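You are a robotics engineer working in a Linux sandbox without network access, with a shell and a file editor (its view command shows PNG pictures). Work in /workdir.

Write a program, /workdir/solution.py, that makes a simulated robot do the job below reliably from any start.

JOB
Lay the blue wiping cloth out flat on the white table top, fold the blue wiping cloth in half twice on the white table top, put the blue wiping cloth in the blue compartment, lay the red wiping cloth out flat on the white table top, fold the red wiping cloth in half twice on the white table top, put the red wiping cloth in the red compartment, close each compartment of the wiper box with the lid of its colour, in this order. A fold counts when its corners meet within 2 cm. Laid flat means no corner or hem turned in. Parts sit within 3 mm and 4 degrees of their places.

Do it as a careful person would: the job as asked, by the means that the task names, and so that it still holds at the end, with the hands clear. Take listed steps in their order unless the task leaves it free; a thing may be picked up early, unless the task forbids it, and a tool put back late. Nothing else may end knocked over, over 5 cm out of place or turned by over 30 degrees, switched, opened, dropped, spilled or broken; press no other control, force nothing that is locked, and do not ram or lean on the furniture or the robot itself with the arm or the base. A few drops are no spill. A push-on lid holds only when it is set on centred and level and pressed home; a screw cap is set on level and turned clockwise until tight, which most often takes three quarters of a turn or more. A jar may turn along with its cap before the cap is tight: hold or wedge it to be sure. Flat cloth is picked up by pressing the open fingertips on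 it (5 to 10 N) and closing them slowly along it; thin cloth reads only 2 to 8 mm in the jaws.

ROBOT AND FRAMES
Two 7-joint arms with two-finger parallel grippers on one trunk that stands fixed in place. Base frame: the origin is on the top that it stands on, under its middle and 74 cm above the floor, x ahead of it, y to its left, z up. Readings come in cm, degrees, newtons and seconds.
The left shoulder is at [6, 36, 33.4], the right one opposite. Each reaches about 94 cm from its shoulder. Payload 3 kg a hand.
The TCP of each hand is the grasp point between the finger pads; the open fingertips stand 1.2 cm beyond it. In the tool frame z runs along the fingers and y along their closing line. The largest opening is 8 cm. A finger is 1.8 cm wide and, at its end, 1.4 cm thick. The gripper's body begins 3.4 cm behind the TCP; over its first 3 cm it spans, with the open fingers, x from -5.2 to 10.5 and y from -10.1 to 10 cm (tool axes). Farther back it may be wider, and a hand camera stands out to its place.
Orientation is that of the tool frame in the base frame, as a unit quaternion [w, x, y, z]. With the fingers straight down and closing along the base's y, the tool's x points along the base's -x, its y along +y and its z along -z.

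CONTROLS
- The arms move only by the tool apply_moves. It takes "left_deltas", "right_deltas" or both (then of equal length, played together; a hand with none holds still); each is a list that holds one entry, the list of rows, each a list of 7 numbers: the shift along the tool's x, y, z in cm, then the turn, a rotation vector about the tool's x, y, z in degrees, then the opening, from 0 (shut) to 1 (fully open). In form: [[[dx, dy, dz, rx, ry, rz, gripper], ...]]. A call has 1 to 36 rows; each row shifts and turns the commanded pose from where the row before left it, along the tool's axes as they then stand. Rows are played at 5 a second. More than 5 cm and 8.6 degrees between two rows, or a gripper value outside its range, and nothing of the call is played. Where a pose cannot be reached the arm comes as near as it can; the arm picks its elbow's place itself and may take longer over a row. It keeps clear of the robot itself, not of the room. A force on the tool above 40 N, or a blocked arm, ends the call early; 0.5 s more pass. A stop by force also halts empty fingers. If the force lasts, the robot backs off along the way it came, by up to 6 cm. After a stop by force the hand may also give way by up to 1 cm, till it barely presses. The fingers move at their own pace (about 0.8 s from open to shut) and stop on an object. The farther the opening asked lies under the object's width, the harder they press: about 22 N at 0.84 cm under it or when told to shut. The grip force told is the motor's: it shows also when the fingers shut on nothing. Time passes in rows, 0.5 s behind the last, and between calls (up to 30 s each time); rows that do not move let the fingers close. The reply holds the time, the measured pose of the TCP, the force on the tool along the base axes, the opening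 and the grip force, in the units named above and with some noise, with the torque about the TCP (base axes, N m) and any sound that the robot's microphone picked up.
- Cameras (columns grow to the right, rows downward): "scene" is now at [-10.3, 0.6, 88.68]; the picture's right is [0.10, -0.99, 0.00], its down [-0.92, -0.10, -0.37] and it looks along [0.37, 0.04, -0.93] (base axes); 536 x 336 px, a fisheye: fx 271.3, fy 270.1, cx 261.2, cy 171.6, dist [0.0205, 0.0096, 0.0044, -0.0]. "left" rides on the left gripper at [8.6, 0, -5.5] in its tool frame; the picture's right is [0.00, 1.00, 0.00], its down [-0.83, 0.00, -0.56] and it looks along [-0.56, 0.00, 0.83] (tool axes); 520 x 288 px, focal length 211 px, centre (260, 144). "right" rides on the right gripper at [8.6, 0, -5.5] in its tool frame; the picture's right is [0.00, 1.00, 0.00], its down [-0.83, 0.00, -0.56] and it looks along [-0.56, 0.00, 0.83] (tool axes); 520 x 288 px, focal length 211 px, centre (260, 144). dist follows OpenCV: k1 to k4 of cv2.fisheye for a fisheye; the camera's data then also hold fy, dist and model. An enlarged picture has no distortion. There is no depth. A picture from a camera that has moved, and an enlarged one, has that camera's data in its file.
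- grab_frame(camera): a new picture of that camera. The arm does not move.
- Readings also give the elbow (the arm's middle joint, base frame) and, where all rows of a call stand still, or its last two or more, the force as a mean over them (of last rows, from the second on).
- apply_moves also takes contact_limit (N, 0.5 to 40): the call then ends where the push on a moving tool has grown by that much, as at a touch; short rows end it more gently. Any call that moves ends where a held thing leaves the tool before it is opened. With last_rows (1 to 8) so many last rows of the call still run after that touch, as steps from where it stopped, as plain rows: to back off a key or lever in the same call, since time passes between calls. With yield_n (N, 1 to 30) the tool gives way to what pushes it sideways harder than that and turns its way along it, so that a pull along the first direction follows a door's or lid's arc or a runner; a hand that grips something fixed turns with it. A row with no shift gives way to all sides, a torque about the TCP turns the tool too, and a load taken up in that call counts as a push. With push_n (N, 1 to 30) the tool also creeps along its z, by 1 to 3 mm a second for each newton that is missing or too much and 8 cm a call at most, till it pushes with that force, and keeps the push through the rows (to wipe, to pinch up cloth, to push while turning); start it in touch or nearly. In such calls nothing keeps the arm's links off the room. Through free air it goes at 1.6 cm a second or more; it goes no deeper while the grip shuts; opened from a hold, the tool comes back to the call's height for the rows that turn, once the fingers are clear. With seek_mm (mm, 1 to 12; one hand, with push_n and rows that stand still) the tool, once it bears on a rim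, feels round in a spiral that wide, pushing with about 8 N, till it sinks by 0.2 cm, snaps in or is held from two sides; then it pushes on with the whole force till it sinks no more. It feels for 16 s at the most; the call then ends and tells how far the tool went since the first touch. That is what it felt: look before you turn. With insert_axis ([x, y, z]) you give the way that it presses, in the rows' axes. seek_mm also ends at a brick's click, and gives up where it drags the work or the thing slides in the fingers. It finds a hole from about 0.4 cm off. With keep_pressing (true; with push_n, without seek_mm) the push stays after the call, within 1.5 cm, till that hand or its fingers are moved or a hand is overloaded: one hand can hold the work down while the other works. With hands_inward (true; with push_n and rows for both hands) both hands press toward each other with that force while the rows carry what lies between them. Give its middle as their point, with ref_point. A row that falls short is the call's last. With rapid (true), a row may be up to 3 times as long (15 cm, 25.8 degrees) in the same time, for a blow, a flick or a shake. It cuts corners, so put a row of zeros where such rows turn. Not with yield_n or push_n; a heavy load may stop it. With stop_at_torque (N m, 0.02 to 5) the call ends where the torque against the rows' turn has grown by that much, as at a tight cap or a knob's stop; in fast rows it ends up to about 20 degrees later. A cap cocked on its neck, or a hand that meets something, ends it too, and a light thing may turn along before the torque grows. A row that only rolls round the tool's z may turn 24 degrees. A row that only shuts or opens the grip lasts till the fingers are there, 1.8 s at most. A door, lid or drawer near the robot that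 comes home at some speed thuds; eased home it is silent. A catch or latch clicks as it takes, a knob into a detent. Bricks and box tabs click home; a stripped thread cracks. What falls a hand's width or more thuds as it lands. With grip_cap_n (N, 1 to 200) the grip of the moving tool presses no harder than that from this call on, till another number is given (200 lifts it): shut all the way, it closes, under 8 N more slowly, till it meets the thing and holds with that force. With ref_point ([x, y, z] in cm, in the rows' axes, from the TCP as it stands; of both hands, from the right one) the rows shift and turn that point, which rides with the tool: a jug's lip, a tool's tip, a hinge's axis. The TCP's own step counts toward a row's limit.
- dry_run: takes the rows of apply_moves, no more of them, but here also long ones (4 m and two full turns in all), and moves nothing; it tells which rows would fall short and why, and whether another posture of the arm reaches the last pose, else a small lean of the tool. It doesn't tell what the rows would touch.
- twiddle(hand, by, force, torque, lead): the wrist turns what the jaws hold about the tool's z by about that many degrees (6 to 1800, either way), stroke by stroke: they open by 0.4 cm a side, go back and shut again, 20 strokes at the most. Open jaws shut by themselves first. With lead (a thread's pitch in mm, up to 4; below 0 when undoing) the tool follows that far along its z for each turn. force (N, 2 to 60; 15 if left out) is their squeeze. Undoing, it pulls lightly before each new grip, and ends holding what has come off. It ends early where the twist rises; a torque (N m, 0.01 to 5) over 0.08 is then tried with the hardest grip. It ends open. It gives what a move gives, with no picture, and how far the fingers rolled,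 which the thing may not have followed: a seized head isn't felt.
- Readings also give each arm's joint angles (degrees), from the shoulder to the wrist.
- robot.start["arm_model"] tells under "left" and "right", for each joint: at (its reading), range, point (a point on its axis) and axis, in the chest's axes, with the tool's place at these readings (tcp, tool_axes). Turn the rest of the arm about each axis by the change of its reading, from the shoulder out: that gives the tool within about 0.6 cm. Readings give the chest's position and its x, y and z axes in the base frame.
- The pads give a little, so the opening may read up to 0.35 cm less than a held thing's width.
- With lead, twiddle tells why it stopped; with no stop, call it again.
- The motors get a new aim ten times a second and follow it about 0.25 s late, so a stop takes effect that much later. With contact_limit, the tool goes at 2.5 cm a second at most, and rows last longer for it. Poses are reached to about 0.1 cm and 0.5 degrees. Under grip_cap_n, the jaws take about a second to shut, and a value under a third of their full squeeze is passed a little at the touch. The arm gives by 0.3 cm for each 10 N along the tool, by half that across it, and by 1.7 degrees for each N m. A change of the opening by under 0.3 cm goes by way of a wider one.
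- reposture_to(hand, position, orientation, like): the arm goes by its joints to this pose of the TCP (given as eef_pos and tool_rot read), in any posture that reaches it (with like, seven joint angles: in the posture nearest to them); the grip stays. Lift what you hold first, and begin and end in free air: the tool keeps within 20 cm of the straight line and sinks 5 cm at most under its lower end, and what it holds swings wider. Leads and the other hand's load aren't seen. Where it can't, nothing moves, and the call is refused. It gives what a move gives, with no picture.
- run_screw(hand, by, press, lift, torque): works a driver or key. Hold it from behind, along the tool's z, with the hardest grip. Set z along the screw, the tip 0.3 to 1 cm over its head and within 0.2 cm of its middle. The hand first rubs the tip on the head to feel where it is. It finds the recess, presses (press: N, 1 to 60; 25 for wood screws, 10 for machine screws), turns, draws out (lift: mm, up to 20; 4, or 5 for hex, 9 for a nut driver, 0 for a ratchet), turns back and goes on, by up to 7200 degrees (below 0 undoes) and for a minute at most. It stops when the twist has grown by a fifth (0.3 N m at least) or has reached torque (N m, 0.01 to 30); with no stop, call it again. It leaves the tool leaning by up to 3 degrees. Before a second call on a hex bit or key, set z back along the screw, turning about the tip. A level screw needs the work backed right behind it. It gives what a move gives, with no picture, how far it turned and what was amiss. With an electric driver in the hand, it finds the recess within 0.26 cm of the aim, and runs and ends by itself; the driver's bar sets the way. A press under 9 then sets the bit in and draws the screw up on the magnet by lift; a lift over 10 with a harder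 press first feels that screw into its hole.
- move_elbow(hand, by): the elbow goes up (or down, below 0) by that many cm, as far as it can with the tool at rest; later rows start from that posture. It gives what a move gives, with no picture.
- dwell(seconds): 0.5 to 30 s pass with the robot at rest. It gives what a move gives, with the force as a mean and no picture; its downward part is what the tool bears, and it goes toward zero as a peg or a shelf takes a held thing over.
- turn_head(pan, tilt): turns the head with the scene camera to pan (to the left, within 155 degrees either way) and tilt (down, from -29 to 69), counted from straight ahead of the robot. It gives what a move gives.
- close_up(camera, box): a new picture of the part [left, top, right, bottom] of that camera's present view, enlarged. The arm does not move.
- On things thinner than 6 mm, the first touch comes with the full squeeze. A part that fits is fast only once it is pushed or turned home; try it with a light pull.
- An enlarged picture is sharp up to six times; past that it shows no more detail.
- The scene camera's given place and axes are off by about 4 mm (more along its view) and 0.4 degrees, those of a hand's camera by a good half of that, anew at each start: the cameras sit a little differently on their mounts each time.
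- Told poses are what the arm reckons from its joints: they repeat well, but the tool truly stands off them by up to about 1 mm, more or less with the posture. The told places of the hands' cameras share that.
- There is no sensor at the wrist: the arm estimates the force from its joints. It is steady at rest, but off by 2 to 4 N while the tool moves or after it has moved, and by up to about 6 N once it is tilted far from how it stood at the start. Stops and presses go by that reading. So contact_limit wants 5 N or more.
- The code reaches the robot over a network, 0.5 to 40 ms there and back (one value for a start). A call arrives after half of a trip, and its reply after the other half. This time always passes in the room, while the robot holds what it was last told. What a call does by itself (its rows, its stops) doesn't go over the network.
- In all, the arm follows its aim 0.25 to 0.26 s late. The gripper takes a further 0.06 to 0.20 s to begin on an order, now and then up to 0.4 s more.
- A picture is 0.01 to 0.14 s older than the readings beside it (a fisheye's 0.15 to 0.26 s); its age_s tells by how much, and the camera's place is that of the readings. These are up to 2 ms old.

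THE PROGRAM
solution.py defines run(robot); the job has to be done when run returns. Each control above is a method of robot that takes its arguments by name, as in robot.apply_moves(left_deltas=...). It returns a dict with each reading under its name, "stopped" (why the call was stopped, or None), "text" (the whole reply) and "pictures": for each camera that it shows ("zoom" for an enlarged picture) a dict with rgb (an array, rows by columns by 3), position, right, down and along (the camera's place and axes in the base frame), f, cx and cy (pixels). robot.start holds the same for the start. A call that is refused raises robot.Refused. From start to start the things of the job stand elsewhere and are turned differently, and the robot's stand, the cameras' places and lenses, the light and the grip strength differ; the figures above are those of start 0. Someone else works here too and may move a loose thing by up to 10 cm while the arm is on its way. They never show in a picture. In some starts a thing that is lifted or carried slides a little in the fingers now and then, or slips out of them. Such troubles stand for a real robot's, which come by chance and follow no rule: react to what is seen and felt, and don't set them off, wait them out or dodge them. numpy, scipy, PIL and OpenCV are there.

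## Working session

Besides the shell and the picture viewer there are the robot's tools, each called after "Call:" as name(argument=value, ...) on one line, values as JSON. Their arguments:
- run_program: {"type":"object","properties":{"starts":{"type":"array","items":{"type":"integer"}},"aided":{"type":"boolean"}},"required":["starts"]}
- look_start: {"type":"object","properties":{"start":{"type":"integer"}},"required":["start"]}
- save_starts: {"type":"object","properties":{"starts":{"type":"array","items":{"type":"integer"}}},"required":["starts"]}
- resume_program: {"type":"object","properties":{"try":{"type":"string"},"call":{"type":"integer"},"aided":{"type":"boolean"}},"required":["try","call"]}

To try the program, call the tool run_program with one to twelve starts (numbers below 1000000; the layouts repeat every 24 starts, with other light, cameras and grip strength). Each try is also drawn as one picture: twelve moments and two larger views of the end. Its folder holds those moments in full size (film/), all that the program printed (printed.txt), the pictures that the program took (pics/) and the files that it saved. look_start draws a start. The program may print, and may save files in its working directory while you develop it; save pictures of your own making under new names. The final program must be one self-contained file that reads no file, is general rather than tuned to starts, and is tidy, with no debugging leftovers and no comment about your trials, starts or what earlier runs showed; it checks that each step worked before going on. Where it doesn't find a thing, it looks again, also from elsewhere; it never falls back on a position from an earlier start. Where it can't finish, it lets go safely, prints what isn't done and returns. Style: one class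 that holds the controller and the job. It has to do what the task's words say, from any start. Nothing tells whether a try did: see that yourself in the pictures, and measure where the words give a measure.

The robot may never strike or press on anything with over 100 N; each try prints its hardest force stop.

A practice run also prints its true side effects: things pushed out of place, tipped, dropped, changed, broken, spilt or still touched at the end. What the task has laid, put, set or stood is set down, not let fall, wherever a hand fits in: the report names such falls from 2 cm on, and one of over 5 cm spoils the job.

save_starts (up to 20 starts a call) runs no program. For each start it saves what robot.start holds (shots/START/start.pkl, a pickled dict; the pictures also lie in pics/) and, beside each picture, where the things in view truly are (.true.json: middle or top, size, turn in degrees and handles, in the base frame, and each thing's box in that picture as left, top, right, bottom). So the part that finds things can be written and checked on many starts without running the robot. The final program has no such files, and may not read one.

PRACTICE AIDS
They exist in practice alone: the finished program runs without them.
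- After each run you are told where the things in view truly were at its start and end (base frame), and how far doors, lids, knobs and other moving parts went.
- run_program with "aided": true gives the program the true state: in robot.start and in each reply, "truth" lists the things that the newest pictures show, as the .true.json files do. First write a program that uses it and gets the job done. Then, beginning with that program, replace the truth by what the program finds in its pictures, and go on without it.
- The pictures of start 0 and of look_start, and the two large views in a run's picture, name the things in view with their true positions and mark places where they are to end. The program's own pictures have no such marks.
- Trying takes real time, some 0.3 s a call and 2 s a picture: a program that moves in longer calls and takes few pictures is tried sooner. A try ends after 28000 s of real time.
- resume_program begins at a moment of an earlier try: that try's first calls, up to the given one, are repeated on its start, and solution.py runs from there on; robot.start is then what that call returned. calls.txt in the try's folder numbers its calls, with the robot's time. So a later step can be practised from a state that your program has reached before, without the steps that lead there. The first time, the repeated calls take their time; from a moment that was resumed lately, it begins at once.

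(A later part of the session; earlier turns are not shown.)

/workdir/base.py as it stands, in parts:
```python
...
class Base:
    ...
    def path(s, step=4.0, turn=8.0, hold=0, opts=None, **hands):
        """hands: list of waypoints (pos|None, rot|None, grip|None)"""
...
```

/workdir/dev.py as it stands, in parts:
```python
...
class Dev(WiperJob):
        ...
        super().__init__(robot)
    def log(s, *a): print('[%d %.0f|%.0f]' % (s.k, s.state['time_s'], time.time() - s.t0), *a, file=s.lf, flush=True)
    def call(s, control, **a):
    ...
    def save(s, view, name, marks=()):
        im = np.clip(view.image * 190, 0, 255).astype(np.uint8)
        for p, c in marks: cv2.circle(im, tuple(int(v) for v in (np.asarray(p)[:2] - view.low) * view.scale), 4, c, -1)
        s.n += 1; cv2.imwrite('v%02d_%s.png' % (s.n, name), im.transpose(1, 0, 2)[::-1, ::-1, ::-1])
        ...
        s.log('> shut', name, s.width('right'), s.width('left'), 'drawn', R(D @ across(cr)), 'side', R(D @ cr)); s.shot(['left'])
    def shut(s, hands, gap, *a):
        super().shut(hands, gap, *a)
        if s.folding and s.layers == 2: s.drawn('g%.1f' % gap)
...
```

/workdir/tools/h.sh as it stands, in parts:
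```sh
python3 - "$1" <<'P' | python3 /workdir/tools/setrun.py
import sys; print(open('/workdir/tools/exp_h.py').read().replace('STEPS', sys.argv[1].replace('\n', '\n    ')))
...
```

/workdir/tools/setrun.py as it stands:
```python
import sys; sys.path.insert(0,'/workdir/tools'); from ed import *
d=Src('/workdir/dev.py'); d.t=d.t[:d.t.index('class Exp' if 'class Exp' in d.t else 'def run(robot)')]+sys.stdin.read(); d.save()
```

Call:
run_program(starts=[1002,1009,1010,1012,1013,1014,1018,1019,1022,2409,2412,2416], aided=true)

```text
start 1002: the program crashed; ended at 239 s after 119 calls; force stops 0; side effects: wiper blue is still touched; picture: runs/068_start1002/film.png
truly, at the start (base frame, cm): blue wiping cloth middle [50.0, -21.9, 1.8], its own corners [[48.2, -23.4, 0.1], [42.4, -17.9, 3.0], [46.3, -26.2, 4.1], [59.8, -25.7, 0.1]], 23% lying open; white table top top [19.5, 6.0, 0.0], turned 90.0 degrees; blue compartment top [48.3, 34.0, 0.4], turned 90.0 degrees; red wiping cloth middle [27.4, -21.8, 1.5], its own corners [[26.3, -31.5, 0.1], [30.1, -24.1, 0.1], [35.2, -10.4, 0.1], [16.8, -22.9, 0.3]], 31% lying open; red compartment top [28.7, 34.0, 0.4], turned 90.0 degrees; blue lid middle [21.3, 57.2, 1.8], turned 71.0 degrees; red lid middle [48.8, 57.0, 1.8], turned 89.0 degrees; folded blue t-shirt middle [37.5, 104.2, 2.9], turned 91.0 degrees; folded blue t-shirt middle [37.9, 105.2, 0.9], turned 89.0 degrees
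truly, at the end (base frame, cm): blue wiping cloth middle [41.6, -4.9, 0.4], its own corners [[37.3, 8.5, 0.2], [37.6, 8.5, 0.1], [55.2, -9.8, 0.1], [54.4, -8.7, 0.3]], 43% lying open; white table top top [19.5, 6.0, 0.0], turned 90.0 degrees; blue compartment top [48.3, 34.0, 0.4], turned 90.0 degrees; red wiping cloth middle [47.5, -49.3, 2.1], its own corners [[45.1, -53.2, 0.1], [52.8, -51.8, 2.3], [57.0, -50.7, 0.1], [42.8, -49.7, 0.3]], 23% lying open; red compartment top [28.7, 34.0, 0.4], turned 90.0 degrees; blue lid middle [21.3, 57.2, 1.8], turned 71.0 degrees; red lid middle [48.8, 57.0, 1.8], turned 89.0 degrees; wiper box middle [38.5, 34.0, 2.5], turned 90.0 degrees
Traceback (most recent call last):
  File "solution.py", line 1091, in run
    try: s.run()
         ~~~~~^^
  File "solution.py", line 969, in run
    while steps and steps[0][1](*steps[0][2:]):
                    ~~~~~~~~~~~^^^^^^^^^^^^^^^
  File "solution.py", line 941, in put_away
    worked, folds = self.fold(cloth, 2), 2
                    ~~~~~~~~~^^^^^^^^^^
  File "solution.py", line 1048, in fold
    try: return super().fold(c, n)
                ~~~~~~~~~~~~^^^^^^
  File "solution.py", line 710, in fold
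    if not self.pinch(grasps, cloth, 0.2 * (layers - 1), 6 + 2 * layers, slowly=True, nested=layers > 1):
           ~~~~~~~~~~^^^^^^^^^^^^^^^^^^^^^^^^^^^^^^^^^^^^^^^^^^^^^^^^^^^^^^^^^^^^^^^^^^^^^^^^^^^^^^^^^^^
  File "solution.py", line 1025, in pinch
    r = super().pinch(grasps, *a, **k); s.log('>> pinch', r, *['%s %s w%.2f' % (h[0], R(g[[0, 1, 3]], 0).replace('.0', ''), s.width(h)) for h, g in grasps.items()]); return r
  File "solution.py", line 464, in pinch
    self.tighten("left", TOUCH + thickness, force)
    ~~~~~~~~~~~~^^^^^^^^^^^^^^^^^^^^^^^^^^^^^^^^^^
  File "solution.py", line 474, in tighten
    self.shut([hand], self.neck, slowly=True)
    ~~~~~~~~~^^^^^^^^^^^^^^^^^^^^^^^^^^^^^^^^
TypeError: Dev.shut() got an unexpected keyword argument 'slowly'

start 1009: the program crashed; ended at 195 s after 106 calls; force stops 0; side effects: wiper blue is still touched; picture: runs/068_start1009/film.png
truly, at the start (base frame, cm): blue wiping cloth middle [51.4, -15.1, 1.9], its own corners [[49.2, -16.6, 0.1], [44.0, -8.7, 3.9], [46.9, -15.3, 5.4], [61.7, -17.9, 0.1]], 24% lying open; white table top top [19.5, 11.0, 0.0], turned 90.0 degrees; blue compartment top [48.3, 39.0, 0.4], turned 90.0 degrees; red wiping cloth middle [23.0, -21.0, 1.5], its own corners [[28.2, -31.5, 0.1], [26.8, -21.5, 0.1], [27.2, -8.1, 0.1], [13.8, -19.2, 0.1]], 33% lying open; red compartment top [28.7, 39.0, 0.4], turned 90.0 degrees; blue lid middle [25.6, 62.5, 1.8], turned 88.0 degrees; red lid middle [50.6, 64.0, 1.8], turned 90.0 degrees; wiper box middle [38.5, 39.0, 2.5], turned 90.0 degrees
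truly, at the end (base frame, cm): blue wiping cloth middle [42.0, 0.4, 0.4], its own corners [[38.5, 13.5, 0.3], [38.4, 13.6, 0.1], [55.3, -3.5, 0.1], [54.8, -3.2, 0.3]], 42% lying open; white table top top [19.5, 11.0, 0.0], turned 90.0 degrees; blue compartment top [48.3, 39.0, 0.4], turned 90.0 degrees; red wiping cloth middle [47.8, -45.1, 2.0], its own corners [[54.3, -52.4, 0.3], [54.0, -41.3, 0.7], [51.1, -50.2, 3.2], [46.2, -46.0, 0.1]], 21% lying open; red compartment top [28.7, 39.0, 0.4], turned 90.0 degrees; red lid middle [50.6, 64.0, 1.8], turned 90.0 degrees; wiper box middle [38.5, 39.0, 2.5], turned 90.0 degrees
Traceback (most recent call last):
  File "solution.py", line 1091, in run
    try: s.run()
         ~~~~~^^
  File "solution.py", line 969, in run
    while steps and steps[0][1](*steps[0][2:]):
                    ~~~~~~~~~~~^^^^^^^^^^^^^^^
  File "solution.py", line 941, in put_away
    worked, folds = self.fold(cloth, 2), 2
                    ~~~~~~~~~^^^^^^^^^^
  File "solution.py", line 1048, in fold
    try: return super().fold(c, n)
                ~~~~~~~~~~~~^^^^^^
  File "solution.py", line 710, in fold
    if not self.pinch(grasps, cloth, 0.2 * (layers - 1), 6 + 2 * layers, slowly=True, nested=layers > 1):
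           ~~~~~~~~~~^^^^^^^^^^^^^^^^^^^^^^^^^^^^^^^^^^^^^^^^^^^^^^^^^^^^^^^^^^^^^^^^^^^^^^^^^^^^^^^^^^^
  File "solution.py", line 1025, in pinch
    r = super().pinch(grasps, *a, **k); s.log('>> pinch', r, *['%s %s w%.2f' % (h[0], R(g[[0, 1, 3]], 0).replace('.0', ''), s.width(h)) for h, g in grasps.items()]); return r
  File "solution.py", line 464, in pinch
    self.tighten("left", TOUCH + thickness, force)
    ~~~~~~~~~~~~^^^^^^^^^^^^^^^^^^^^^^^^^^^^^^^^^^
  File "solution.py", line 474, in tighten
    self.shut([hand], self.neck, slowly=True)
    ~~~~~~~~~^^^^^^^^^^^^^^^^^^^^^^^^^^^^^^^^
TypeError: Dev.shut() got an unexpected keyword argument 'slowly'

start 1010: the program crashed; ended at 298 s after 141 calls; force stops 0; side effects: wiper blue is still touched; picture: runs/068_start1010/film.png
truly, at the start (base frame, cm): blue wiping cloth middle [49.1, -14.5, 1.8], its own corners [[47.6, -16.9, 0.1], [41.6, -11.1, 3.1], [47.3, -19.9, 2.8], [58.6, -18.5, 0.1]], 23% lying open; white table top top [19.5, 11.0, 0.0], turned 90.0 degrees; blue compartment top [48.3, 39.0, 0.4], turned 90.0 degrees; red wiping cloth middle [25.4, -19.7, 1.7], its own corners [[23.8, -28.5, 0.1], [27.9, -21.3, 0.1], [33.6, -8.3, 0.1], [16.9, -22.9, 0.1]], 29% lying open; red compartment top [28.7, 39.0, 0.4], turned 90.0 degrees; blue lid middle [22.4, 62.9, 1.8], turned -64.0 degrees; red lid middle [49.1, 63.2, 1.8], turned 92.0 degrees
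truly, at the end (base frame, cm): blue wiping cloth middle [41.6, -1.0, 0.4], its own corners [[38.1, 12.4, 0.2], [38.2, 12.3, 0.1], [54.9, -4.9, 0.1], [54.7, -4.6, 0.3]], 42% lying open; white table top top [19.5, 11.0, 0.0], turned 90.0 degrees; blue compartment top [48.3, 39.0, 0.4], turned 90.0 degrees; red wiping cloth middle [46.9, -44.9, 2.4], its own corners [[43.5, -43.4, 0.1], [46.4, -38.7, 0.8], [55.0, -47.9, 0.1], [42.3, -45.9, 0.1]], 17% lying open; red compartment top [28.7, 39.0, 0.4], turned 90.0 degrees; red lid middle [49.1, 63.2, 1.8], turned 92.0 degrees; wiper box middle [38.5, 39.0, 2.5], turned 90.0 degrees
Traceback (most recent call last):
  File "solution.py", line 1091, in run
    try: s.run()
         ~~~~~^^
  File "solution.py", line 969, in run
    while steps and steps[0][1](*steps[0][2:]):
                    ~~~~~~~~~~~^^^^^^^^^^^^^^^
  File "solution.py", line 941, in put_away
    worked, folds = self.fold(cloth, 2), 2
                    ~~~~~~~~~^^^^^^^^^^
  File "solution.py", line 1048, in fold
    try: return super().fold(c, n)
                ~~~~~~~~~~~~^^^^^^
  File "solution.py", line 710, in fold
    if not self.pinch(grasps, cloth, 0.2 * (layers - 1), 6 + 2 * layers, slowly=True, nested=layers > 1):
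           ~~~~~~~~~~^^^^^^^^^^^^^^^^^^^^^^^^^^^^^^^^^^^^^^^^^^^^^^^^^^^^^^^^^^^^^^^^^^^^^^^^^^^^^^^^^^^
  File "solution.py", line 1025, in pinch
    r = super().pinch(grasps, *a, **k); s.log('>> pinch', r, *['%s %s w%.2f' % (h[0], R(g[[0, 1, 3]], 0).replace('.0', ''), s.width(h)) for h, g in grasps.items()]); return r
  File "solution.py", line 464, in pinch
    self.tighten("left", TOUCH + thickness, force)
    ~~~~~~~~~~~~^^^^^^^^^^^^^^^^^^^^^^^^^^^^^^^^^^
  File "solution.py", line 474, in tighten
    self.shut([hand], self.neck, slowly=True)
    ~~~~~~~~~^^^^^^^^^^^^^^^^^^^^^^^^^^^^^^^^
TypeError: Dev.shut() got an unexpected keyword argument 'slowly'

start 1012: the program crashed; ended at 279 s after 138 calls; force stops 2, the hardest at 40 N; side effects: wiper blue is still touched; picture: runs/068_start1012/film.png
truly, at the start (base frame, cm): blue wiping cloth middle [47.4, -18.2, 1.9], its own corners [[46.9, -18.7, 0.1], [42.6, -7.7, 0.1], [44.3, -19.0, 5.0], [56.2, -20.0, 0.1]], 26% lying open; white table top top [19.5, 11.0, 0.0], turned 90.0 degrees; blue compartment top [48.3, 39.0, 0.4], turned 90.0 degrees; red wiping cloth middle [23.4, -16.2, 1.4], its own corners [[23.9, -26.3, 0.1], [26.5, -17.5, 0.1], [29.5, -3.4, 0.1], [12.9, -19.6, 0.1]], 32% lying open; red compartment top [28.7, 39.0, 0.4], turned 90.0 degrees; blue lid middle [15.4, 62.7, 1.8], turned 20.0 degrees; red lid middle [43.4, 73.7, 1.8], turned -37.0 degrees
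truly, at the end (base frame, cm): blue wiping cloth middle [42.7, -2.2, 0.4], its own corners [[55.9, -6.3, 0.2], [39.6, 10.3, 1.9], [38.5, 11.5, 0.1], [55.7, -6.2, 0.1]], 43% lying open; white table top top [19.5, 11.0, 0.0], turned 90.0 degrees; blue compartment top [48.3, 39.0, 0.4], turned 90.0 degrees; red wiping cloth middle [47.4, -46.2, 2.1], its own corners [[44.5, -53.9, 0.1], [46.8, -40.2, 0.1], [53.9, -45.7, 0.1], [41.7, -46.6, 0.1]], 22% lying open; red compartment top [28.7, 39.0, 0.4], turned 90.0 degrees; blue lid middle [15.4, 62.7, 1.8], turned 20.0 degrees; wiper box middle [38.5, 39.0, 2.5], turned 90.0 degrees
Traceback (most recent call last):
  File "solution.py", line 1091, in run
    try: s.run()
         ~~~~~^^
  File "solution.py", line 969, in run
    while steps and steps[0][1](*steps[0][2:]):
                    ~~~~~~~~~~~^^^^^^^^^^^^^^^
  File "solution.py", line 941, in put_away
    worked, folds = self.fold(cloth, 2), 2
                    ~~~~~~~~~^^^^^^^^^^
  File "solution.py", line 1048, in fold
    try: return super().fold(c, n)
                ~~~~~~~~~~~~^^^^^^
  File "solution.py", line 710, in fold
    if not self.pinch(grasps, cloth, 0.2 * (layers - 1), 6 + 2 * layers, slowly=True, nested=layers > 1):
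           ~~~~~~~~~~^^^^^^^^^^^^^^^^^^^^^^^^^^^^^^^^^^^^^^^^^^^^^^^^^^^^^^^^^^^^^^^^^^^^^^^^^^^^^^^^^^^
  File "solution.py", line 1025, in pinch
    r = super().pinch(grasps, *a, **k); s.log('>> pinch', r, *['%s %s w%.2f' % (h[0], R(g[[0, 1, 3]], 0).replace('.0', ''), s.width(h)) for h, g in grasps.items()]); return r
  File "solution.py", line 464, in pinch
    self.tighten("left", TOUCH + thickness, force)
    ~~~~~~~~~~~~^^^^^^^^^^^^^^^^^^^^^^^^^^^^^^^^^^
  File "solution.py", line 474, in tighten
    self.shut([hand], self.neck, slowly=True)
    ~~~~~~~~~^^^^^^^^^^^^^^^^^^^^^^^^^^^^^^^^
TypeError: Dev.shut() got an unexpected keyword argument 'slowly'

start 1013: the program crashed; ended at 264 s after 127 calls; force stops 0; side effects: wiper blue is still touched; picture: runs/068_start1013/film.png
truly, at the start (base frame, cm): blue wiping cloth middle [50.5, -17.9, 1.8], its own corners [[48.8, -20.1, 0.1], [44.2, -11.9, 3.0], [48.5, -23.0, 1.6], [57.5, -23.9, 0.1]], 25% lying open; white table top top [19.5, 11.0, 0.0], turned 90.0 degrees; blue compartment top [48.3, 39.0, 0.4], turned 90.0 degrees; red wiping cloth middle [19.1, -20.7, 1.6], its own corners [[22.1, -32.5, 0.4], [21.9, -22.6, 0.1], [26.1, -8.3, 0.1], [9.3, -20.6, 0.1]], 32% lying open; red compartment top [28.7, 39.0, 0.4], turned 90.0 degrees; blue lid middle [17.1, 61.6, 1.8], turned 88.0 degrees; red lid middle [49.9, 61.5, 1.8], turned -95.0 degrees
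truly, at the end (base frame, cm): blue wiping cloth middle [42.0, -1.4, 0.4], its own corners [[55.1, -6.5, 1.0], [55.3, -6.4, 0.3], [37.6, 12.4, 0.1], [37.9, 12.1, 0.3]], 43% lying open; white table top top [19.5, 11.0, 0.0], turned 90.0 degrees; blue compartment top [48.3, 39.0, 0.4], turned 90.0 degrees; red wiping cloth middle [47.8, -44.8, 2.1], its own corners [[49.8, -47.8, 0.1], [52.8, -42.4, 0.1], [52.9, -49.3, 3.9], [45.6, -45.7, 0.2]], 17% lying open; red compartment top [28.7, 39.0, 0.4], turned 90.0 degrees; red lid middle [49.9, 61.5, 1.8], turned -95.0 degrees; wiper box middle [38.5, 39.0, 2.5], turned 90.0 degrees
Traceback (most recent call last):
  File "solution.py", line 1091, in run
    try: s.run()
         ~~~~~^^
  File "solution.py", line 969, in run
    while steps and steps[0][1](*steps[0][2:]):
                    ~~~~~~~~~~~^^^^^^^^^^^^^^^
  File "solution.py", line 941, in put_away
    worked, folds = self.fold(cloth, 2), 2
                    ~~~~~~~~~^^^^^^^^^^
  File "solution.py", line 1048, in fold
    try: return super().fold(c, n)
                ~~~~~~~~~~~~^^^^^^
  File "solution.py", line 710, in fold
    if not self.pinch(grasps, cloth, 0.2 * (layers - 1), 6 + 2 * layers, slowly=True, nested=layers > 1):
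           ~~~~~~~~~~^^^^^^^^^^^^^^^^^^^^^^^^^^^^^^^^^^^^^^^^^^^^^^^^^^^^^^^^^^^^^^^^^^^^^^^^^^^^^^^^^^^
  File "solution.py", line 1025, in pinch
    r = super().pinch(grasps, *a, **k); s.log('>> pinch', r, *['%s %s w%.2f' % (h[0], R(g[[0, 1, 3]], 0).replace('.0', ''), s.width(h)) for h, g in grasps.items()]); return r
  File "solution.py", line 464, in pinch
    self.tighten("left", TOUCH + thickness, force)
    ~~~~~~~~~~~~^^^^^^^^^^^^^^^^^^^^^^^^^^^^^^^^^^
  File "solution.py", line 474, in tighten
    self.shut([hand], self.neck, slowly=True)
    ~~~~~~~~~^^^^^^^^^^^^^^^^^^^^^^^^^^^^^^^^
TypeError: Dev.shut() got an unexpected keyword argument 'slowly'

start 1014: the program crashed; ended at 280 s after 136 calls; force stops 4, the hardest at 40 N; side effects: wiper blue is still touched; picture: runs/068_start1014/film.png
truly, at the start (base frame, cm): blue wiping cloth middle [49.0, -28.7, 1.8], its own corners [[47.3, -29.2, 0.1], [47.6, -16.2, 0.1], [45.3, -31.6, 4.7], [56.8, -34.7, 0.1]], 30% lying open; white table top top [19.5, 11.0, 0.0], turned 90.0 degrees; blue compartment top [48.3, 39.0, 0.4], turned 90.0 degrees; red wiping cloth middle [26.1, -18.3, 1.4], its own corners [[24.0, -28.7, 0.1], [28.4, -20.6, 0.1], [35.6, -7.5, 0.1], [16.6, -20.6, 0.2]], 31% lying open; red compartment top [28.7, 39.0, 0.4], turned 90.0 degrees; blue lid middle [24.6, 59.6, 1.8], turned 90.0 degrees; red lid middle [47.2, 62.6, 1.8], turned 76.0 degrees; wiper box middle [38.5, 39.0, 2.5], turned 90.0 degrees
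truly, at the end (base frame, cm): blue wiping cloth middle [41.4, -0.2, 0.4], its own corners [[53.4, -4.6, 2.0], [54.5, -4.5, 0.8], [37.1, 13.2, 0.1], [37.3, 13.3, 0.2]], 43% lying open; white table top top [19.5, 11.0, 0.0], turned 90.0 degrees; blue compartment top [48.3, 39.0, 0.4], turned 90.0 degrees; red wiping cloth middle [48.0, -44.7, 2.1], its own corners [[48.0, -50.1, 0.1], [54.7, -44.7, 0.4], [51.4, -47.9, 4.6], [44.1, -46.0, 0.1]], 21% lying open; red compartment top [28.7, 39.0, 0.4], turned 90.0 degrees; blue lid middle [24.6, 59.6, 1.8], turned 90.0 degrees; red lid middle [47.2, 62.6, 1.8], turned 76.0 degrees; wiper box middle [38.5, 39.0, 2.5], turned 90.0 degrees
Traceback (most recent call last):
  File "solution.py", line 1091, in run
    try: s.run()
         ~~~~~^^
  File "solution.py", line 969, in run
    while steps and steps[0][1](*steps[0][2:]):
                    ~~~~~~~~~~~^^^^^^^^^^^^^^^
  File "solution.py", line 941, in put_away
    worked, folds = self.fold(cloth, 2), 2
                    ~~~~~~~~~^^^^^^^^^^
  File "solution.py", line 1048, in fold
    try: return super().fold(c, n)
                ~~~~~~~~~~~~^^^^^^
  File "solution.py", line 710, in fold
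    if not self.pinch(grasps, cloth, 0.2 * (layers - 1), 6 + 2 * layers, slowly=True, nested=layers > 1):
           ~~~~~~~~~~^^^^^^^^^^^^^^^^^^^^^^^^^^^^^^^^^^^^^^^^^^^^^^^^^^^^^^^^^^^^^^^^^^^^^^^^^^^^^^^^^^^
  File "solution.py", line 1025, in pinch
    r = super().pinch(grasps, *a, **k); s.log('>> pinch', r, *['%s %s w%.2f' % (h[0], R(g[[0, 1, 3]], 0).replace('.0', ''), s.width(h)) for h, g in grasps.items()]); return r
  File "solution.py", line 464, in pinch
    self.tighten("left", TOUCH + thickness, force)
    ~~~~~~~~~~~~^^^^^^^^^^^^^^^^^^^^^^^^^^^^^^^^^^
  File "solution.py", line 474, in tighten
    self.shut([hand], self.neck, slowly=True)
    ~~~~~~~~~^^^^^^^^^^^^^^^^^^^^^^^^^^^^^^^^
TypeError: Dev.shut() got an unexpected keyword argument 'slowly'

start 1018: the program crashed; ended at 156 s after 89 calls; force stops 0; side effects: wiper blue is still touched; picture: runs/068_start1018/film.png
truly, at the start (base frame, cm): blue wiping cloth middle [51.0, -21.4, 1.7], its own corners [[49.7, -22.0, 0.1], [44.6, -13.9, 3.7], [49.7, -25.8, 2.6], [61.0, -27.6, 0.1]], 25% lying open; white table top top [19.5, 11.0, 0.0], turned 90.0 degrees; blue compartment top [48.3, 39.0, 0.4], turned 90.0 degrees; red wiping cloth middle [28.6, -22.0, 1.6], its own corners [[27.8, -31.8, 0.1], [30.9, -23.8, 0.1], [37.0, -11.1, 1.1], [18.5, -24.8, 0.1]], 29% lying open; red compartment top [28.7, 39.0, 0.4], turned 90.0 degrees; blue lid middle [19.6, 62.1, 1.8], turned -173.0 degrees; red lid middle [47.6, 71.6, 1.8], turned -130.0 degrees
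truly, at the end (base frame, cm): blue wiping cloth middle [41.5, -1.7, 0.5], its own corners [[37.7, 11.1, 0.3], [38.0, 11.4, 0.1], [54.6, -5.5, 0.1], [54.2, -5.2, 0.4]], 41% lying open; white table top top [19.5, 11.0, 0.0], turned 90.0 degrees; blue compartment top [48.3, 39.0, 0.4], turned 90.0 degrees; red wiping cloth middle [46.6, -48.0, 2.1], its own corners [[41.1, -52.1, 0.1], [50.8, -53.0, 0.8], [59.4, -47.6, 0.1], [41.5, -48.5, 0.1]], 24% lying open; red compartment top [28.7, 39.0, 0.4], turned 90.0 degrees; red lid middle [47.6, 71.6, 1.8], turned -130.0 degrees; wiper box middle [38.5, 39.0, 2.5], turned 90.0 degrees
Traceback (most recent call last):
  File "solution.py", line 1091, in run
    try: s.run()
         ~~~~~^^
  File "solution.py", line 969, in run
    while steps and steps[0][1](*steps[0][2:]):
                    ~~~~~~~~~~~^^^^^^^^^^^^^^^
  File "solution.py", line 941, in put_away
    worked, folds = self.fold(cloth, 2), 2
                    ~~~~~~~~~^^^^^^^^^^
  File "solution.py", line 1048, in fold
    try: return super().fold(c, n)
                ~~~~~~~~~~~~^^^^^^
  File "solution.py", line 710, in fold
    if not self.pinch(grasps, cloth, 0.2 * (layers - 1), 6 + 2 * layers, slowly=True, nested=layers > 1):
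           ~~~~~~~~~~^^^^^^^^^^^^^^^^^^^^^^^^^^^^^^^^^^^^^^^^^^^^^^^^^^^^^^^^^^^^^^^^^^^^^^^^^^^^^^^^^^^
  File "solution.py", line 1025, in pinch
    r = super().pinch(grasps, *a, **k); s.log('>> pinch', r, *['%s %s w%.2f' % (h[0], R(g[[0, 1, 3]], 0).replace('.0', ''), s.width(h)) for h, g in grasps.items()]); return r
  File "solution.py", line 464, in pinch
    self.tighten("left", TOUCH + thickness, force)
    ~~~~~~~~~~~~^^^^^^^^^^^^^^^^^^^^^^^^^^^^^^^^^^
  File "solution.py", line 474, in tighten
    self.shut([hand], self.neck, slowly=True)
    ~~~~~~~~~^^^^^^^^^^^^^^^^^^^^^^^^^^^^^^^^
TypeError: Dev.shut() got an unexpected keyword argument 'slowly'

start 1019: the program crashed; ended at 244 s after 124 calls; force stops 5, the hardest at 40 N; side effects: wiper blue is still touched; picture: runs/068_start1019/film.png
truly, at the start (base frame, cm): blue wiping cloth middle [50.4, -24.6, 1.9], its own corners [[49.1, -24.5, 0.1], [44.8, -18.0, 3.4], [50.8, -26.9, 2.5], [59.5, -29.7, 0.1]], 27% lying open; white table top top [19.5, 11.0, 0.0], turned 90.0 degrees; blue compartment top [48.3, 39.0, 0.4], turned 90.0 degrees; red wiping cloth middle [20.3, -21.5, 1.7], its own corners [[17.7, -31.0, 0.1], [22.4, -22.8, 0.1], [28.7, -10.1, 0.2], [12.5, -25.1, 0.1]], 29% lying open; red compartment top [28.7, 39.0, 0.4], turned 90.0 degrees; blue lid middle [23.4, 62.2, 1.8], turned -101.0 degrees; red lid middle [47.6, 62.0, 1.8], turned 0.0 degrees; wiper box middle [38.5, 39.0, 2.5], turned 90.0 degrees
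truly, at the end (base frame, cm): blue wiping cloth middle [41.3, -1.0, 0.4], its own corners [[54.8, -5.6, 0.3], [54.8, -5.6, 0.1], [36.5, 12.1, 0.1], [36.9, 12.2, 0.2]], 43% lying open; white table top top [19.5, 11.0, 0.0], turned 90.0 degrees; blue compartment top [48.3, 39.0, 0.4], turned 90.0 degrees; red wiping cloth middle [46.3, -45.7, 2.1], its own corners [[43.0, -49.4, 0.1], [47.9, -42.9, 0.1], [55.7, -51.1, 0.1], [42.9, -46.5, 0.8]], 20% lying open; red compartment top [28.7, 39.0, 0.4], turned 90.0 degrees; red lid middle [47.6, 62.0, 1.8], turned 0.0 degrees; wiper box middle [38.5, 39.0, 2.5], turned 90.0 degrees
Traceback (most recent call last):
  File "solution.py", line 1091, in run
    try: s.run()
         ~~~~~^^
  File "solution.py", line 969, in run
    while steps and steps[0][1](*steps[0][2:]):
                    ~~~~~~~~~~~^^^^^^^^^^^^^^^
  File "solution.py", line 941, in put_away
    worked, folds = self.fold(cloth, 2), 2
                    ~~~~~~~~~^^^^^^^^^^
  File "solution.py", line 1048, in fold
    try: return super().fold(c, n)
                ~~~~~~~~~~~~^^^^^^
  File "solution.py", line 710, in fold
    if not self.pinch(grasps, cloth, 0.2 * (layers - 1), 6 + 2 * layers, slowly=True, nested=layers > 1):
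           ~~~~~~~~~~^^^^^^^^^^^^^^^^^^^^^^^^^^^^^^^^^^^^^^^^^^^^^^^^^^^^^^^^^^^^^^^^^^^^^^^^^^^^^^^^^^^
  File "solution.py", line 1025, in pinch
    r = super().pinch(grasps, *a, **k); s.log('>> pinch', r, *['%s %s w%.2f' % (h[0], R(g[[0, 1, 3]], 0).replace('.0', ''), s.width(h)) for h, g in grasps.items()]); return r
  File "solution.py", line 464, in pinch
    self.tighten("left", TOUCH + thickness, force)
    ~~~~~~~~~~~~^^^^^^^^^^^^^^^^^^^^^^^^^^^^^^^^^^
  File "solution.py", line 474, in tighten
    self.shut([hand], self.neck, slowly=True)
    ~~~~~~~~~^^^^^^^^^^^^^^^^^^^^^^^^^^^^^^^^
TypeError: Dev.shut() got an unexpected keyword argument 'slowly'

start 1022: the program crashed; ended at 193 s after 99 calls; force stops 0; side effects: wiper blue is still touched; picture: runs/068_start1022/film.png
truly, at the start (base frame, cm): blue wiping cloth middle [50.4, -18.5, 2.0], its own corners [[49.4, -19.1, 0.1], [43.7, -11.5, 4.1], [47.4, -22.1, 4.9], [60.1, -23.0, 0.1]], 24% lying open; white table top top [19.5, 11.0, 0.0], turned 90.0 degrees; blue compartment top [48.3, 39.0, 0.4], turned 90.0 degrees; red wiping cloth middle [25.6, -22.5, 1.6], its own corners [[23.4, -32.6, 0.1], [27.4, -24.4, 0.1], [35.1, -12.6, 0.4], [16.7, -25.0, 0.1]], 27% lying open; red compartment top [28.7, 39.0, 0.4], turned 90.0 degrees; blue lid middle [22.4, 63.8, 1.8], turned 88.0 degrees; red lid middle [49.8, 63.8, 1.8], turned 89.0 degrees
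truly, at the end (base frame, cm): blue wiping cloth middle [41.6, 0.3, 0.4], its own corners [[37.1, 13.7, 0.2], [37.3, 13.8, 0.1], [55.0, -4.4, 0.1], [54.5, -3.8, 0.3]], 43% lying open; white table top top [19.5, 11.0, 0.0], turned 90.0 degrees; blue compartment top [48.3, 39.0, 0.4], turned 90.0 degrees; red wiping cloth middle [46.4, -43.5, 1.6], its own corners [[47.8, -44.1, 0.1], [49.4, -40.8, 0.1], [55.7, -46.2, 0.1], [41.6, -46.5, 0.1]], 24% lying open; red compartment top [28.7, 39.0, 0.4], turned 90.0 degrees; red lid middle [49.8, 63.8, 1.8], turned 89.0 degrees; wiper box middle [38.5, 39.0, 2.5], turned 90.0 degrees
Traceback (most recent call last):
  File "solution.py", line 1091, in run
    try: s.run()
         ~~~~~^^
  File "solution.py", line 969, in run
    while steps and steps[0][1](*steps[0][2:]):
                    ~~~~~~~~~~~^^^^^^^^^^^^^^^
  File "solution.py", line 941, in put_away
    worked, folds = self.fold(cloth, 2), 2
                    ~~~~~~~~~^^^^^^^^^^
  File "solution.py", line 1048, in fold
    try: return super().fold(c, n)
                ~~~~~~~~~~~~^^^^^^
  File "solution.py", line 710, in fold
    if not self.pinch(grasps, cloth, 0.2 * (layers - 1), 6 + 2 * layers, slowly=True, nested=layers > 1):
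           ~~~~~~~~~~^^^^^^^^^^^^^^^^^^^^^^^^^^^^^^^^^^^^^^^^^^^^^^^^^^^^^^^^^^^^^^^^^^^^^^^^^^^^^^^^^^^
  File "solution.py", line 1025, in pinch
    r = super().pinch(grasps, *a, **k); s.log('>> pinch', r, *['%s %s w%.2f' % (h[0], R(g[[0, 1, 3]], 0).replace('.0', ''), s.width(h)) for h, g in grasps.items()]); return r
  File "solution.py", line 464, in pinch
    self.tighten("left", TOUCH + thickness, force)
    ~~~~~~~~~~~~^^^^^^^^^^^^^^^^^^^^^^^^^^^^^^^^^^
  File "solution.py", line 474, in tighten
    self.shut([hand], self.neck, slowly=True)
    ~~~~~~~~~^^^^^^^^^^^^^^^^^^^^^^^^^^^^^^^^
TypeError: Dev.shut() got an unexpected keyword argument 'slowly'

start 2409: the program crashed; ended at 199 s after 104 calls; force stops 0; side effects: wiper blue is still touched; picture: runs/068_start2409/film.png
truly, at the start (base frame, cm): blue wiping cloth middle [50.2, -26.1, 1.7], its own corners [[49.1, -26.0, 0.1], [43.7, -20.5, 2.9], [46.5, -29.9, 2.8], [58.8, -31.2, 0.1]], 26% lying open; white table top top [19.5, 11.0, 0.0], turned 90.0 degrees; blue compartment top [48.3, 39.0, 0.4], turned 90.0 degrees; red wiping cloth middle [21.7, -18.7, 1.4], its own corners [[21.9, -28.8, 0.1], [24.4, -20.3, 0.1], [27.8, -5.5, 0.1], [11.5, -22.4, 0.1]], 33% lying open; red compartment top [28.7, 39.0, 0.4], turned 90.0 degrees; blue lid middle [18.3, 61.2, 1.8], turned 174.0 degrees; red lid middle [42.7, 61.8, 1.8], turned 80.0 degrees
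truly, at the end (base frame, cm): blue wiping cloth middle [41.7, -0.8, 0.5], its own corners [[37.8, 12.4, 0.1], [38.1, 11.8, 0.3], [54.9, -4.2, 0.3], [54.6, -4.0, 0.1]], 41% lying open; white table top top [19.5, 11.0, 0.0], turned 90.0 degrees; blue compartment top [48.3, 39.0, 0.4], turned 90.0 degrees; red wiping cloth middle [47.2, -44.9, 2.2], its own corners [[46.2, -46.3, 0.1], [51.6, -39.7, 0.5], [56.8, -45.3, 0.1], [41.1, -44.4, 0.1]], 18% lying open; red compartment top [28.7, 39.0, 0.4], turned 90.0 degrees; red lid middle [42.7, 61.8, 1.8], turned 80.0 degrees; wiper box middle [38.5, 39.0, 2.5], turned 90.0 degrees
Traceback (most recent call last):
  File "solution.py", line 1091, in run
    try: s.run()
         ~~~~~^^
  File "solution.py", line 969, in run
    while steps and steps[0][1](*steps[0][2:]):
                    ~~~~~~~~~~~^^^^^^^^^^^^^^^
  File "solution.py", line 941, in put_away
    worked, folds = self.fold(cloth, 2), 2
                    ~~~~~~~~~^^^^^^^^^^
  File "solution.py", line 1048, in fold
    try: return super().fold(c, n)
                ~~~~~~~~~~~~^^^^^^
  File "solution.py", line 710, in fold
    if not self.pinch(grasps, cloth, 0.2 * (layers - 1), 6 + 2 * layers, slowly=True, nested=layers > 1):
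           ~~~~~~~~~~^^^^^^^^^^^^^^^^^^^^^^^^^^^^^^^^^^^^^^^^^^^^^^^^^^^^^^^^^^^^^^^^^^^^^^^^^^^^^^^^^^^
  File "solution.py", line 1025, in pinch
    r = super().pinch(grasps, *a, **k); s.log('>> pinch', r, *['%s %s w%.2f' % (h[0], R(g[[0, 1, 3]], 0).replace('.0', ''), s.width(h)) for h, g in grasps.items()]); return r
  File "solution.py", line 464, in pinch
    self.tighten("left", TOUCH + thickness, force)
    ~~~~~~~~~~~~^^^^^^^^^^^^^^^^^^^^^^^^^^^^^^^^^^
  File "solution.py", line 474, in tighten
    self.shut([hand], self.neck, slowly=True)
    ~~~~~~~~~^^^^^^^^^^^^^^^^^^^^^^^^^^^^^^^^
TypeError: Dev.shut() got an unexpected keyword argument 'slowly'

start 2412: the program crashed; ended at 276 s after 138 calls; force stops 0; side effects: wiper blue is still touched; picture: runs/068_start2412/film.png
truly, at the start (base frame, cm): blue wiping cloth middle [49.9, -23.0, 2.0], its own corners [[47.9, -23.5, 0.1], [48.6, -11.1, 0.1], [47.4, -26.8, 3.6], [58.3, -29.5, 0.1]], 25% lying open; white table top top [19.5, 11.0, 0.0], turned 90.0 degrees; blue compartment top [48.3, 39.0, 0.4], turned 90.0 degrees; red wiping cloth middle [21.9, -19.0, 1.4], its own corners [[25.6, -29.7, 0.1], [24.2, -20.0, 0.1], [24.7, -5.1, 0.1], [11.4, -25.3, 0.1]], 34% lying open; red compartment top [28.7, 39.0, 0.4], turned 90.0 degrees; blue lid middle [17.4, 62.9, 1.8], turned 95.0 degrees; red lid middle [45.9, 62.6, 1.8], turned -177.0 degrees
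truly, at the end (base frame, cm): blue wiping cloth middle [42.0, -2.0, 0.4], its own corners [[38.3, 11.4, 0.2], [38.6, 11.4, 0.1], [55.2, -6.2, 0.1], [54.6, -5.3, 0.4]], 42% lying open; white table top top [19.5, 11.0, 0.0], turned 90.0 degrees; blue compartment top [48.3, 39.0, 0.4], turned 90.0 degrees; red wiping cloth middle [49.6, -45.7, 2.1], its own corners [[55.2, -52.9, 0.7], [49.7, -45.1, 0.1], [49.7, -36.7, 0.1], [40.0, -47.2, 0.1]], 22% lying open; red compartment top [28.7, 39.0, 0.4], turned 90.0 degrees; blue lid middle [17.4, 62.9, 1.8], turned 95.0 degrees; red lid middle [45.9, 62.6, 1.8], turned -177.0 degrees; wiper box middle [38.5, 39.0, 2.5], turned 90.0 degrees
Traceback (most recent call last):
  File "solution.py", line 1091, in run
    try: s.run()
         ~~~~~^^
  File "solution.py", line 969, in run
    while steps and steps[0][1](*steps[0][2:]):
                    ~~~~~~~~~~~^^^^^^^^^^^^^^^
  File "solution.py", line 941, in put_away
    worked, folds = self.fold(cloth, 2), 2
                    ~~~~~~~~~^^^^^^^^^^
  File "solution.py", line 1048, in fold
    try: return super().fold(c, n)
                ~~~~~~~~~~~~^^^^^^
  File "solution.py", line 710, in fold
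    if not self.pinch(grasps, cloth, 0.2 * (layers - 1), 6 + 2 * layers, slowly=True, nested=layers > 1):
           ~~~~~~~~~~^^^^^^^^^^^^^^^^^^^^^^^^^^^^^^^^^^^^^^^^^^^^^^^^^^^^^^^^^^^^^^^^^^^^^^^^^^^^^^^^^^^
  File "solution.py", line 1025, in pinch
    r = super().pinch(grasps, *a, **k); s.log('>> pinch', r, *['%s %s w%.2f' % (h[0], R(g[[0, 1, 3]], 0).replace('.0', ''), s.width(h)) for h, g in grasps.items()]); return r
  File "solution.py", line 464, in pinch
    self.tighten("left", TOUCH + thickness, force)
    ~~~~~~~~~~~~^^^^^^^^^^^^^^^^^^^^^^^^^^^^^^^^^^
  File "solution.py", line 474, in tighten
    self.shut([hand], self.neck, slowly=True)
    ~~~~~~~~~^^^^^^^^^^^^^^^^^^^^^^^^^^^^^^^^
TypeError: Dev.shut() got an unexpected keyword argument 'slowly'

start 2416: the program crashed; ended at 262 s after 125 calls; force stops 2, the hardest at 40 N; side effects: wiper blue is still touched; picture: runs/068_start2416/film.png
truly, at the start (base frame, cm): blue wiping cloth middle [48.5, -25.9, 1.8], its own corners [[47.6, -27.8, 0.1], [44.1, -15.1, 0.1], [46.3, -31.5, 1.8], [55.8, -33.2, 0.1]], 26% lying open; white table top top [19.5, 11.0, 0.0], turned 90.0 degrees; blue compartment top [48.3, 39.0, 0.4], turned 90.0 degrees; red wiping cloth middle [25.9, -16.7, 1.5], its own corners [[24.9, -26.0, 0.1], [28.0, -18.2, 0.1], [34.8, -6.1, 0.8], [15.2, -19.2, 0.1]], 31% lying open; red compartment top [28.7, 39.0, 0.4], turned 90.0 degrees; blue lid middle [18.9, 64.5, 1.8], turned 89.0 degrees; red lid middle [43.0, 61.5, 1.8], turned 85.0 degrees
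truly, at the end (base frame, cm): blue wiping cloth middle [42.7, -2.3, 0.5], its own corners [[56.1, -6.5, 0.7], [55.9, -6.9, 0.8], [38.2, 10.9, 0.5], [37.9, 11.1, 0.1]], 42% lying open; white table top top [19.5, 11.0, 0.0], turned 90.0 degrees; blue compartment top [48.3, 39.0, 0.4], turned 90.0 degrees; red wiping cloth middle [47.1, -47.3, 2.2], its own corners [[48.9, -51.6, 0.1], [48.9, -45.7, 0.1], [50.7, -49.3, 0.9], [46.4, -45.8, 0.1]], 19% lying open; red compartment top [28.7, 39.0, 0.4], turned 90.0 degrees; red lid middle [43.0, 61.5, 1.8], turned 85.0 degrees; wiper box middle [38.5, 39.0, 2.5], turned 90.0 degrees
Traceback (most recent call last):
  File "solution.py", line 1091, in run
    try: s.run()
         ~~~~~^^
  File "solution.py", line 969, in run
    while steps and steps[0][1](*steps[0][2:]):
                    ~~~~~~~~~~~^^^^^^^^^^^^^^^
  File "solution.py", line 941, in put_away
    worked, folds = self.fold(cloth, 2), 2
                    ~~~~~~~~~^^^^^^^^^^
  File "solution.py", line 1048, in fold
    try: return super().fold(c, n)
                ~~~~~~~~~~~~^^^^^^
  File "solution.py", line 710, in fold
    if not self.pinch(grasps, cloth, 0.2 * (layers - 1), 6 + 2 * layers, slowly=True, nested=layers > 1):
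           ~~~~~~~~~~^^^^^^^^^^^^^^^^^^^^^^^^^^^^^^^^^^^^^^^^^^^^^^^^^^^^^^^^^^^^^^^^^^^^^^^^^^^^^^^^^^^
  File "solution.py", line 1025, in pinch
    r = super().pinch(grasps, *a, **k); s.log('>> pinch', r, *['%s %s w%.2f' % (h[0], R(g[[0, 1, 3]], 0).replace('.0', ''), s.width(h)) for h, g in grasps.items()]); return r
  File "solution.py", line 464, in pinch
    self.tighten("left", TOUCH + thickness, force)
    ~~~~~~~~~~~~^^^^^^^^^^^^^^^^^^^^^^^^^^^^^^^^^^
  File "solution.py", line 474, in tighten
    self.shut([hand], self.neck, slowly=True)
    ~~~~~~~~~^^^^^^^^^^^^^^^^^^^^^^^^^^^^^^^^
TypeError: Dev.shut() got an unexpected keyword argument 'slowly'
```

```bash
cd /workdir; python3 tools/sm.py 068; python3 tools/hang.py 2 068
```

```text
1002: 23 r 35 l 51 r clr 52 !left57 H 77 H 06:F1.1 cor0.7(0.1) fold1 H 07:S0.6/0.4(1.2) fold2_0.15_0.0
1009: 23 r 48 51 r clr 51 !left47 H 61 H 06:F0.9 cor0.9(0.1) fold1 H 07:S0.7/0.3(0.6) fold2_0.25_0.0
1010: 22 r clr 22 r 34 l 51 H 05:F1.0 cor0.6(0.1) fold1 H 06:S1.3/1.8(3.3) !left99 H 07:F1.0 cor0.7(0.1) fold1 H 08:S0.8/0.4(0.3) fold2_0.25_0.35
1012: 25 H 50 !left36 r clr 50 Hx 53 !force62 !force63 H 86 H 06:F1.9 st 07:F1.4 cor0.7(0.1) fold1 H 08:S0.8/0.4(2.3) fold2_0.15_0.35
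1013: 23 r 30 l 47 r clr 47 H 52 H 06:F1.5 st 07:F1.1 cor0.5(0.6) fold1 H 08:S0.8/0.2(0.8) fold2_0.15_0.35
1014: 28 r 33 l 38 r clr 40 H 61 !force75 !force77 H 06:F1.6 st 07:F1.6 cor1.4(1.7) fold1 !force112 !force115 H 08:S0.8/0.2(1.8) fold2_0.15_0.0
1018: 24 r 36 39 r clr 39 H 05:F0.9 cor0.8(0.2) fold1 H 06:S0.7/0.4(0.6) fold2_0.25_0.35
1019: 25 r 39 !left32 l 03:P1.2/6.3(33.3) r clr 04:P1.3/6.3(33.3) !left59 H 52 !force78 !force79 !force80 !force81 !force82 H !reach88 !reach89 06:F1.2 cor0.6(0.1) fold1 H 07:S1.0/0.3(0.3) fold2_0.25_0.0
1022: 21 r 28 l 03:S1.0/7.3(21.6) r clr 04:S1.0/7.3(21.6) H 05:F1.0 cor0.8(0.1) fold1 H 06:S0.6/0.4(0.6) fold2_0.15_0.0
2409: 25 r 26 l 46 r clr 46 H 05:F1.0 cor0.4(0.1) fold1 H 06:S1.0/0.5(0.7) fold2_0.15_0.35
2412: 25 r 37 l 32 r clr 33 Hx 34 H 06:F7.5 H 07:F1.4 st 08:F1.1 cor0.8(0.1) fold1 H 09:S0.8/0.3(0.9) fold2_0.25_0.0 !left133
2416: 26 r 40 l 52 r clr 52 H 64 H 06:F1.4 st 07:F1.4 cor0.6(0.1) fold1 !force101 !force102 H 08:S1.2/0.3(0.7) fold2_0.15_0.35
```

```bash
cd /workdir; for d in runs/068_*; do echo ${d#*start} $(grep "> shut" $d/log.txt | cut -d' ' -f5-) $(grep " app l" $d/log.txt | tail -5 | awk '{split($5,a,","); split($7,f,","); print a[3] f[3] $9}' | tr -d '\n' | sed 's/\]/ /g' ) ; done; python3 - <<'E'
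import cv2,glob,numpy as np
L=[cv2.imread(f)[:210,:225] for f in sorted(glob.glob('/workdir/runs/068_*/shots.png'))]
cv2.imwrite('/workdir/view/p0.png',np.vstack([np.hstack(L[:6]),np.hstack(L[6:])]))
E
python3 - <<'E'
import sys; sys.path.insert(0,'/workdir/tools'); from ed import *
d=Src('/workdir/dev.py')
d.rep("def shut(s, hands, gap, *a):\n        super().shut(hands, gap, *a)","def shut(s, hands, gap, *a, **k):\n        super().shut(hands, gap, *a, **k)")
d.rep("    def log(s, *a):","""    def go(s, f=None, **k):
        s.__dict__.update(k)
        try: (f or Dev.run)(s)
        except TimeoutError: pass
        except Exception: s.log('>> ev CRASH'); s.log(traceback.format_exc()); print('crash')
    def log(s, *a):""")
d.save()
E
grep -v " app " runs/068_start1022/log.txt | cut -c1-70
```

```text
1002 g1.6 1.63 1.56 drawn [3.0,2.8,-3.4,-3.3] side [-0.0,-0.0,0.2,0.2] 1.78 10.0 1.561.88 2.0 1.51.92 0.0 3.161.79 8.0 3.161.78 9.0 3.16
1009 g1.6 1.6 1.55 drawn [2.9,2.8,-3.3,-3.3] side [-0.1,-0.2,0.3,0.3] 1.68 9.0 1.551.95 -2.0 1.551.95 -2.0 3.151.69 3.0 3.161.67 7.0 3.16
1010 g1.6 1.46 1.58 drawn [3.3,3.2,-3.4,-3.4] side [0.2,0.2,0.4,0.4] 1.66 8.0 1.581.94 0.0 1.611.95 0.0 3.191.72 4.0 3.171.65 10.0 3.17
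1012 g1.6 1.44 1.63 drawn [2.8,2.7,-3.2,-2.8] side [-0.1,-0.1,0.3,0.1] 1.7 6.0 1.631.84 -2.0 1.631.83 -1.0 3.261.72 2.0 3.261.68 7.0 3.26
1013 g1.6 1.52 1.6 drawn [3.0,2.8,-3.3,-3.3] side [-0.2,-0.2,0.4,0.3] 1.62 12.0 1.61.73 3.0 1.551.74 2.0 3.151.68 4.0 3.151.63 9.0 3.17
1014 g1.6 1.58 1.55 drawn [3.0,3.0,-3.5,-3.4] side [0.0,-0.2,0.3,0.3] 1.67 9.0 1.551.78 1.0 1.581.79 2.0 3.161.73 4.0 3.161.7 9.0 3.16
1018 g1.6 1.55 1.55 drawn [3.1,3.1,-3.2,-3.2] side [0.1,0.1,0.3,0.3] 1.7 9.0 1.551.91 3.0 1.551.91 4.0 3.251.72 5.0 3.251.68 9.0 3.25
1019 g1.6 1.5 1.54 drawn [3.1,3.0,-3.2,-3.0] side [-0.1,-0.1,0.1,0.1] 1.67 8.0 1.541.93 -1.0 1.441.93 -1.0 3.241.72 1.0 3.241.68 8.0 3.24
1022 g1.6 1.9 1.6 drawn [3.0,2.9,-3.3,-3.4] side [-0.0,-0.1,0.4,0.5] 1.67 6.0 1.61.78 -2.0 1.631.79 -2.0 3.211.69 1.0 3.211.66 5.0 3.21
2409 g1.6 1.54 1.55 drawn [3.0,3.0,-3.4,-3.4] side [0.0,0.0,0.3,0.3] 1.68 7.0 1.551.84 0.0 1.511.85 0.0 3.221.72 3.0 3.221.69 8.0 3.23
2412 g1.6 1.6 1.64 drawn [2.8,2.6,-3.0,-3.0] side [-0.1,-0.3,0.4,0.3] 1.75 0.0 1.641.92 -2.0 1.61.91 -1.0 3.21.74 1.0 3.21.69 7.0 3.24
2416 g1.6 1.65 1.47 drawn [3.2,3.2,-3.3,-3.4] side [0.1,0.3,0.3,0.2] 1.68 7.0 1.471.78 -0.0 1.361.8 -1.0 3.181.69 2.0 3.181.66 6.0 3.18
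[3 6|9] > survey 29.266666 62.25
[7 10|15] >> seat [48.49,38.86,-0.13,18.58] wiper box [38.5,39.0,2.5] 
[11 21|27] >> seat [48.52,39.23,0.01,18.59] wiper box [38.5,39.0,2.5] 
[11 21|27] >> seat [48.16,38.93,-0.07,18.54] wiper box [38.5,39.0,2.5]
[11 21|27] >> calib [[0.06,0.0,0.0],[0.2,-0.15,0.23]]
[13 23|30] > survey 29.056620487961805 62.25
[14 23|32] >> see v01 area 178 [] open 0.24 top 6.2 pair 11.4 all 20.4
[20 32|54] >> pinch True r [58,-21,130] w0.29
[23 42|94] > survey 29.056620487961805 62.25
[24 42|96] >> see v02 area 238 [3] open 0.37 top 3.5 pair 6.1 all 24.6
[31 64|166] >> pinch True l [49,-1,-167] w0.19
[37 82|224] rep r [52.99,-44.03,17.04] F [0.0,0.0,1.0] w 3.97 q [-15,3
[38 84|226] rep l [47.04,61.96,17.01] F [-1.0,1.0,-2.0] w 3.99 q [-32,
[39 84|228] > survey 29.056620487961805 62.25
[40 84|230] >> see v03 area 564 [14, 3, 1] (6, 3) lack 1.0 exc 7.3 ope
[45 94|275] >> pinch True r [24,-20,41] w0.61
[46 98|301] >> ev clr
[49 104|313] > survey 29.056620487961805 62.25
[50 104|314] >> see v04 area 568 [14, 3] (6, 3) lack 1.0 exc 7.3 open 
[52 108|319] > shift right [0.36,-1.76] 0.98
[53 108|319] > shift left [0.48,-1.46] 0.99
[59 116|343] >> pinch True r [42,-16,71] w0.25 l [48,3,-109] w0.23
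[65 136|396] rep r [53.06,-44.03,16.98] F [-1.0,0.0,-0.0] w 4.05 q [-1
[66 138|398] rep l [47.06,61.97,17.0] F [-0.0,0.0,-1.0] w 4.03 q [-34,
[67 138|399] > survey 29.056620487961805 62.25
[68 138|401] >> see v05 area 831 [36] (6, 6) lack 1.0 exc 0.1 open 0.9
[70 141|404] >> ev cor0.8(0.1)
[70 141|404] >> fold1
[72 144|408] > shift right [-0.04,-0.92] 0.99
[73 144|409] > shift left [0.1,-0.96] 1.00
[78 151|425] >> pinch True r [43,-11,90] w0.25 l [42,15,-90] w0.23
[78 151|425] > drawn [-14.8,14.5,14.6,-14.7] [14.9,14.8,-14.5,-14.3] [
[79 154|435] > hang 0.25 0.23 [[67.4,19.3,2.2],[66.2,18.9,2.2],[67.2,-
[84 170|476] rep r [53.01,-44.01,16.95] F [-0.0,1.0,0.0] w 4.05 q [-15
[85 172|478] rep l [47.02,62.02,17.03] F [1.0,-1.0,-1.0] w 4.03 q [-30
[86 172|480] > survey 29.056620487961805 62.25
[87 172|481] >> see v06 area 412 [18] (6, 3) lack 0.6 exc 0.4 open 0.5
[87 172|481] >> fold2 0.15 0.0
[89 176|486] > shift right [-0.08,-0.4] 0.98
[90 176|487] > shift left [0.22,-0.26] 0.98
[94 184|514] > shut g1.6 1.9 1.6 drawn [3.0,2.9,-3.3,-3.4] side [-0.0,
```

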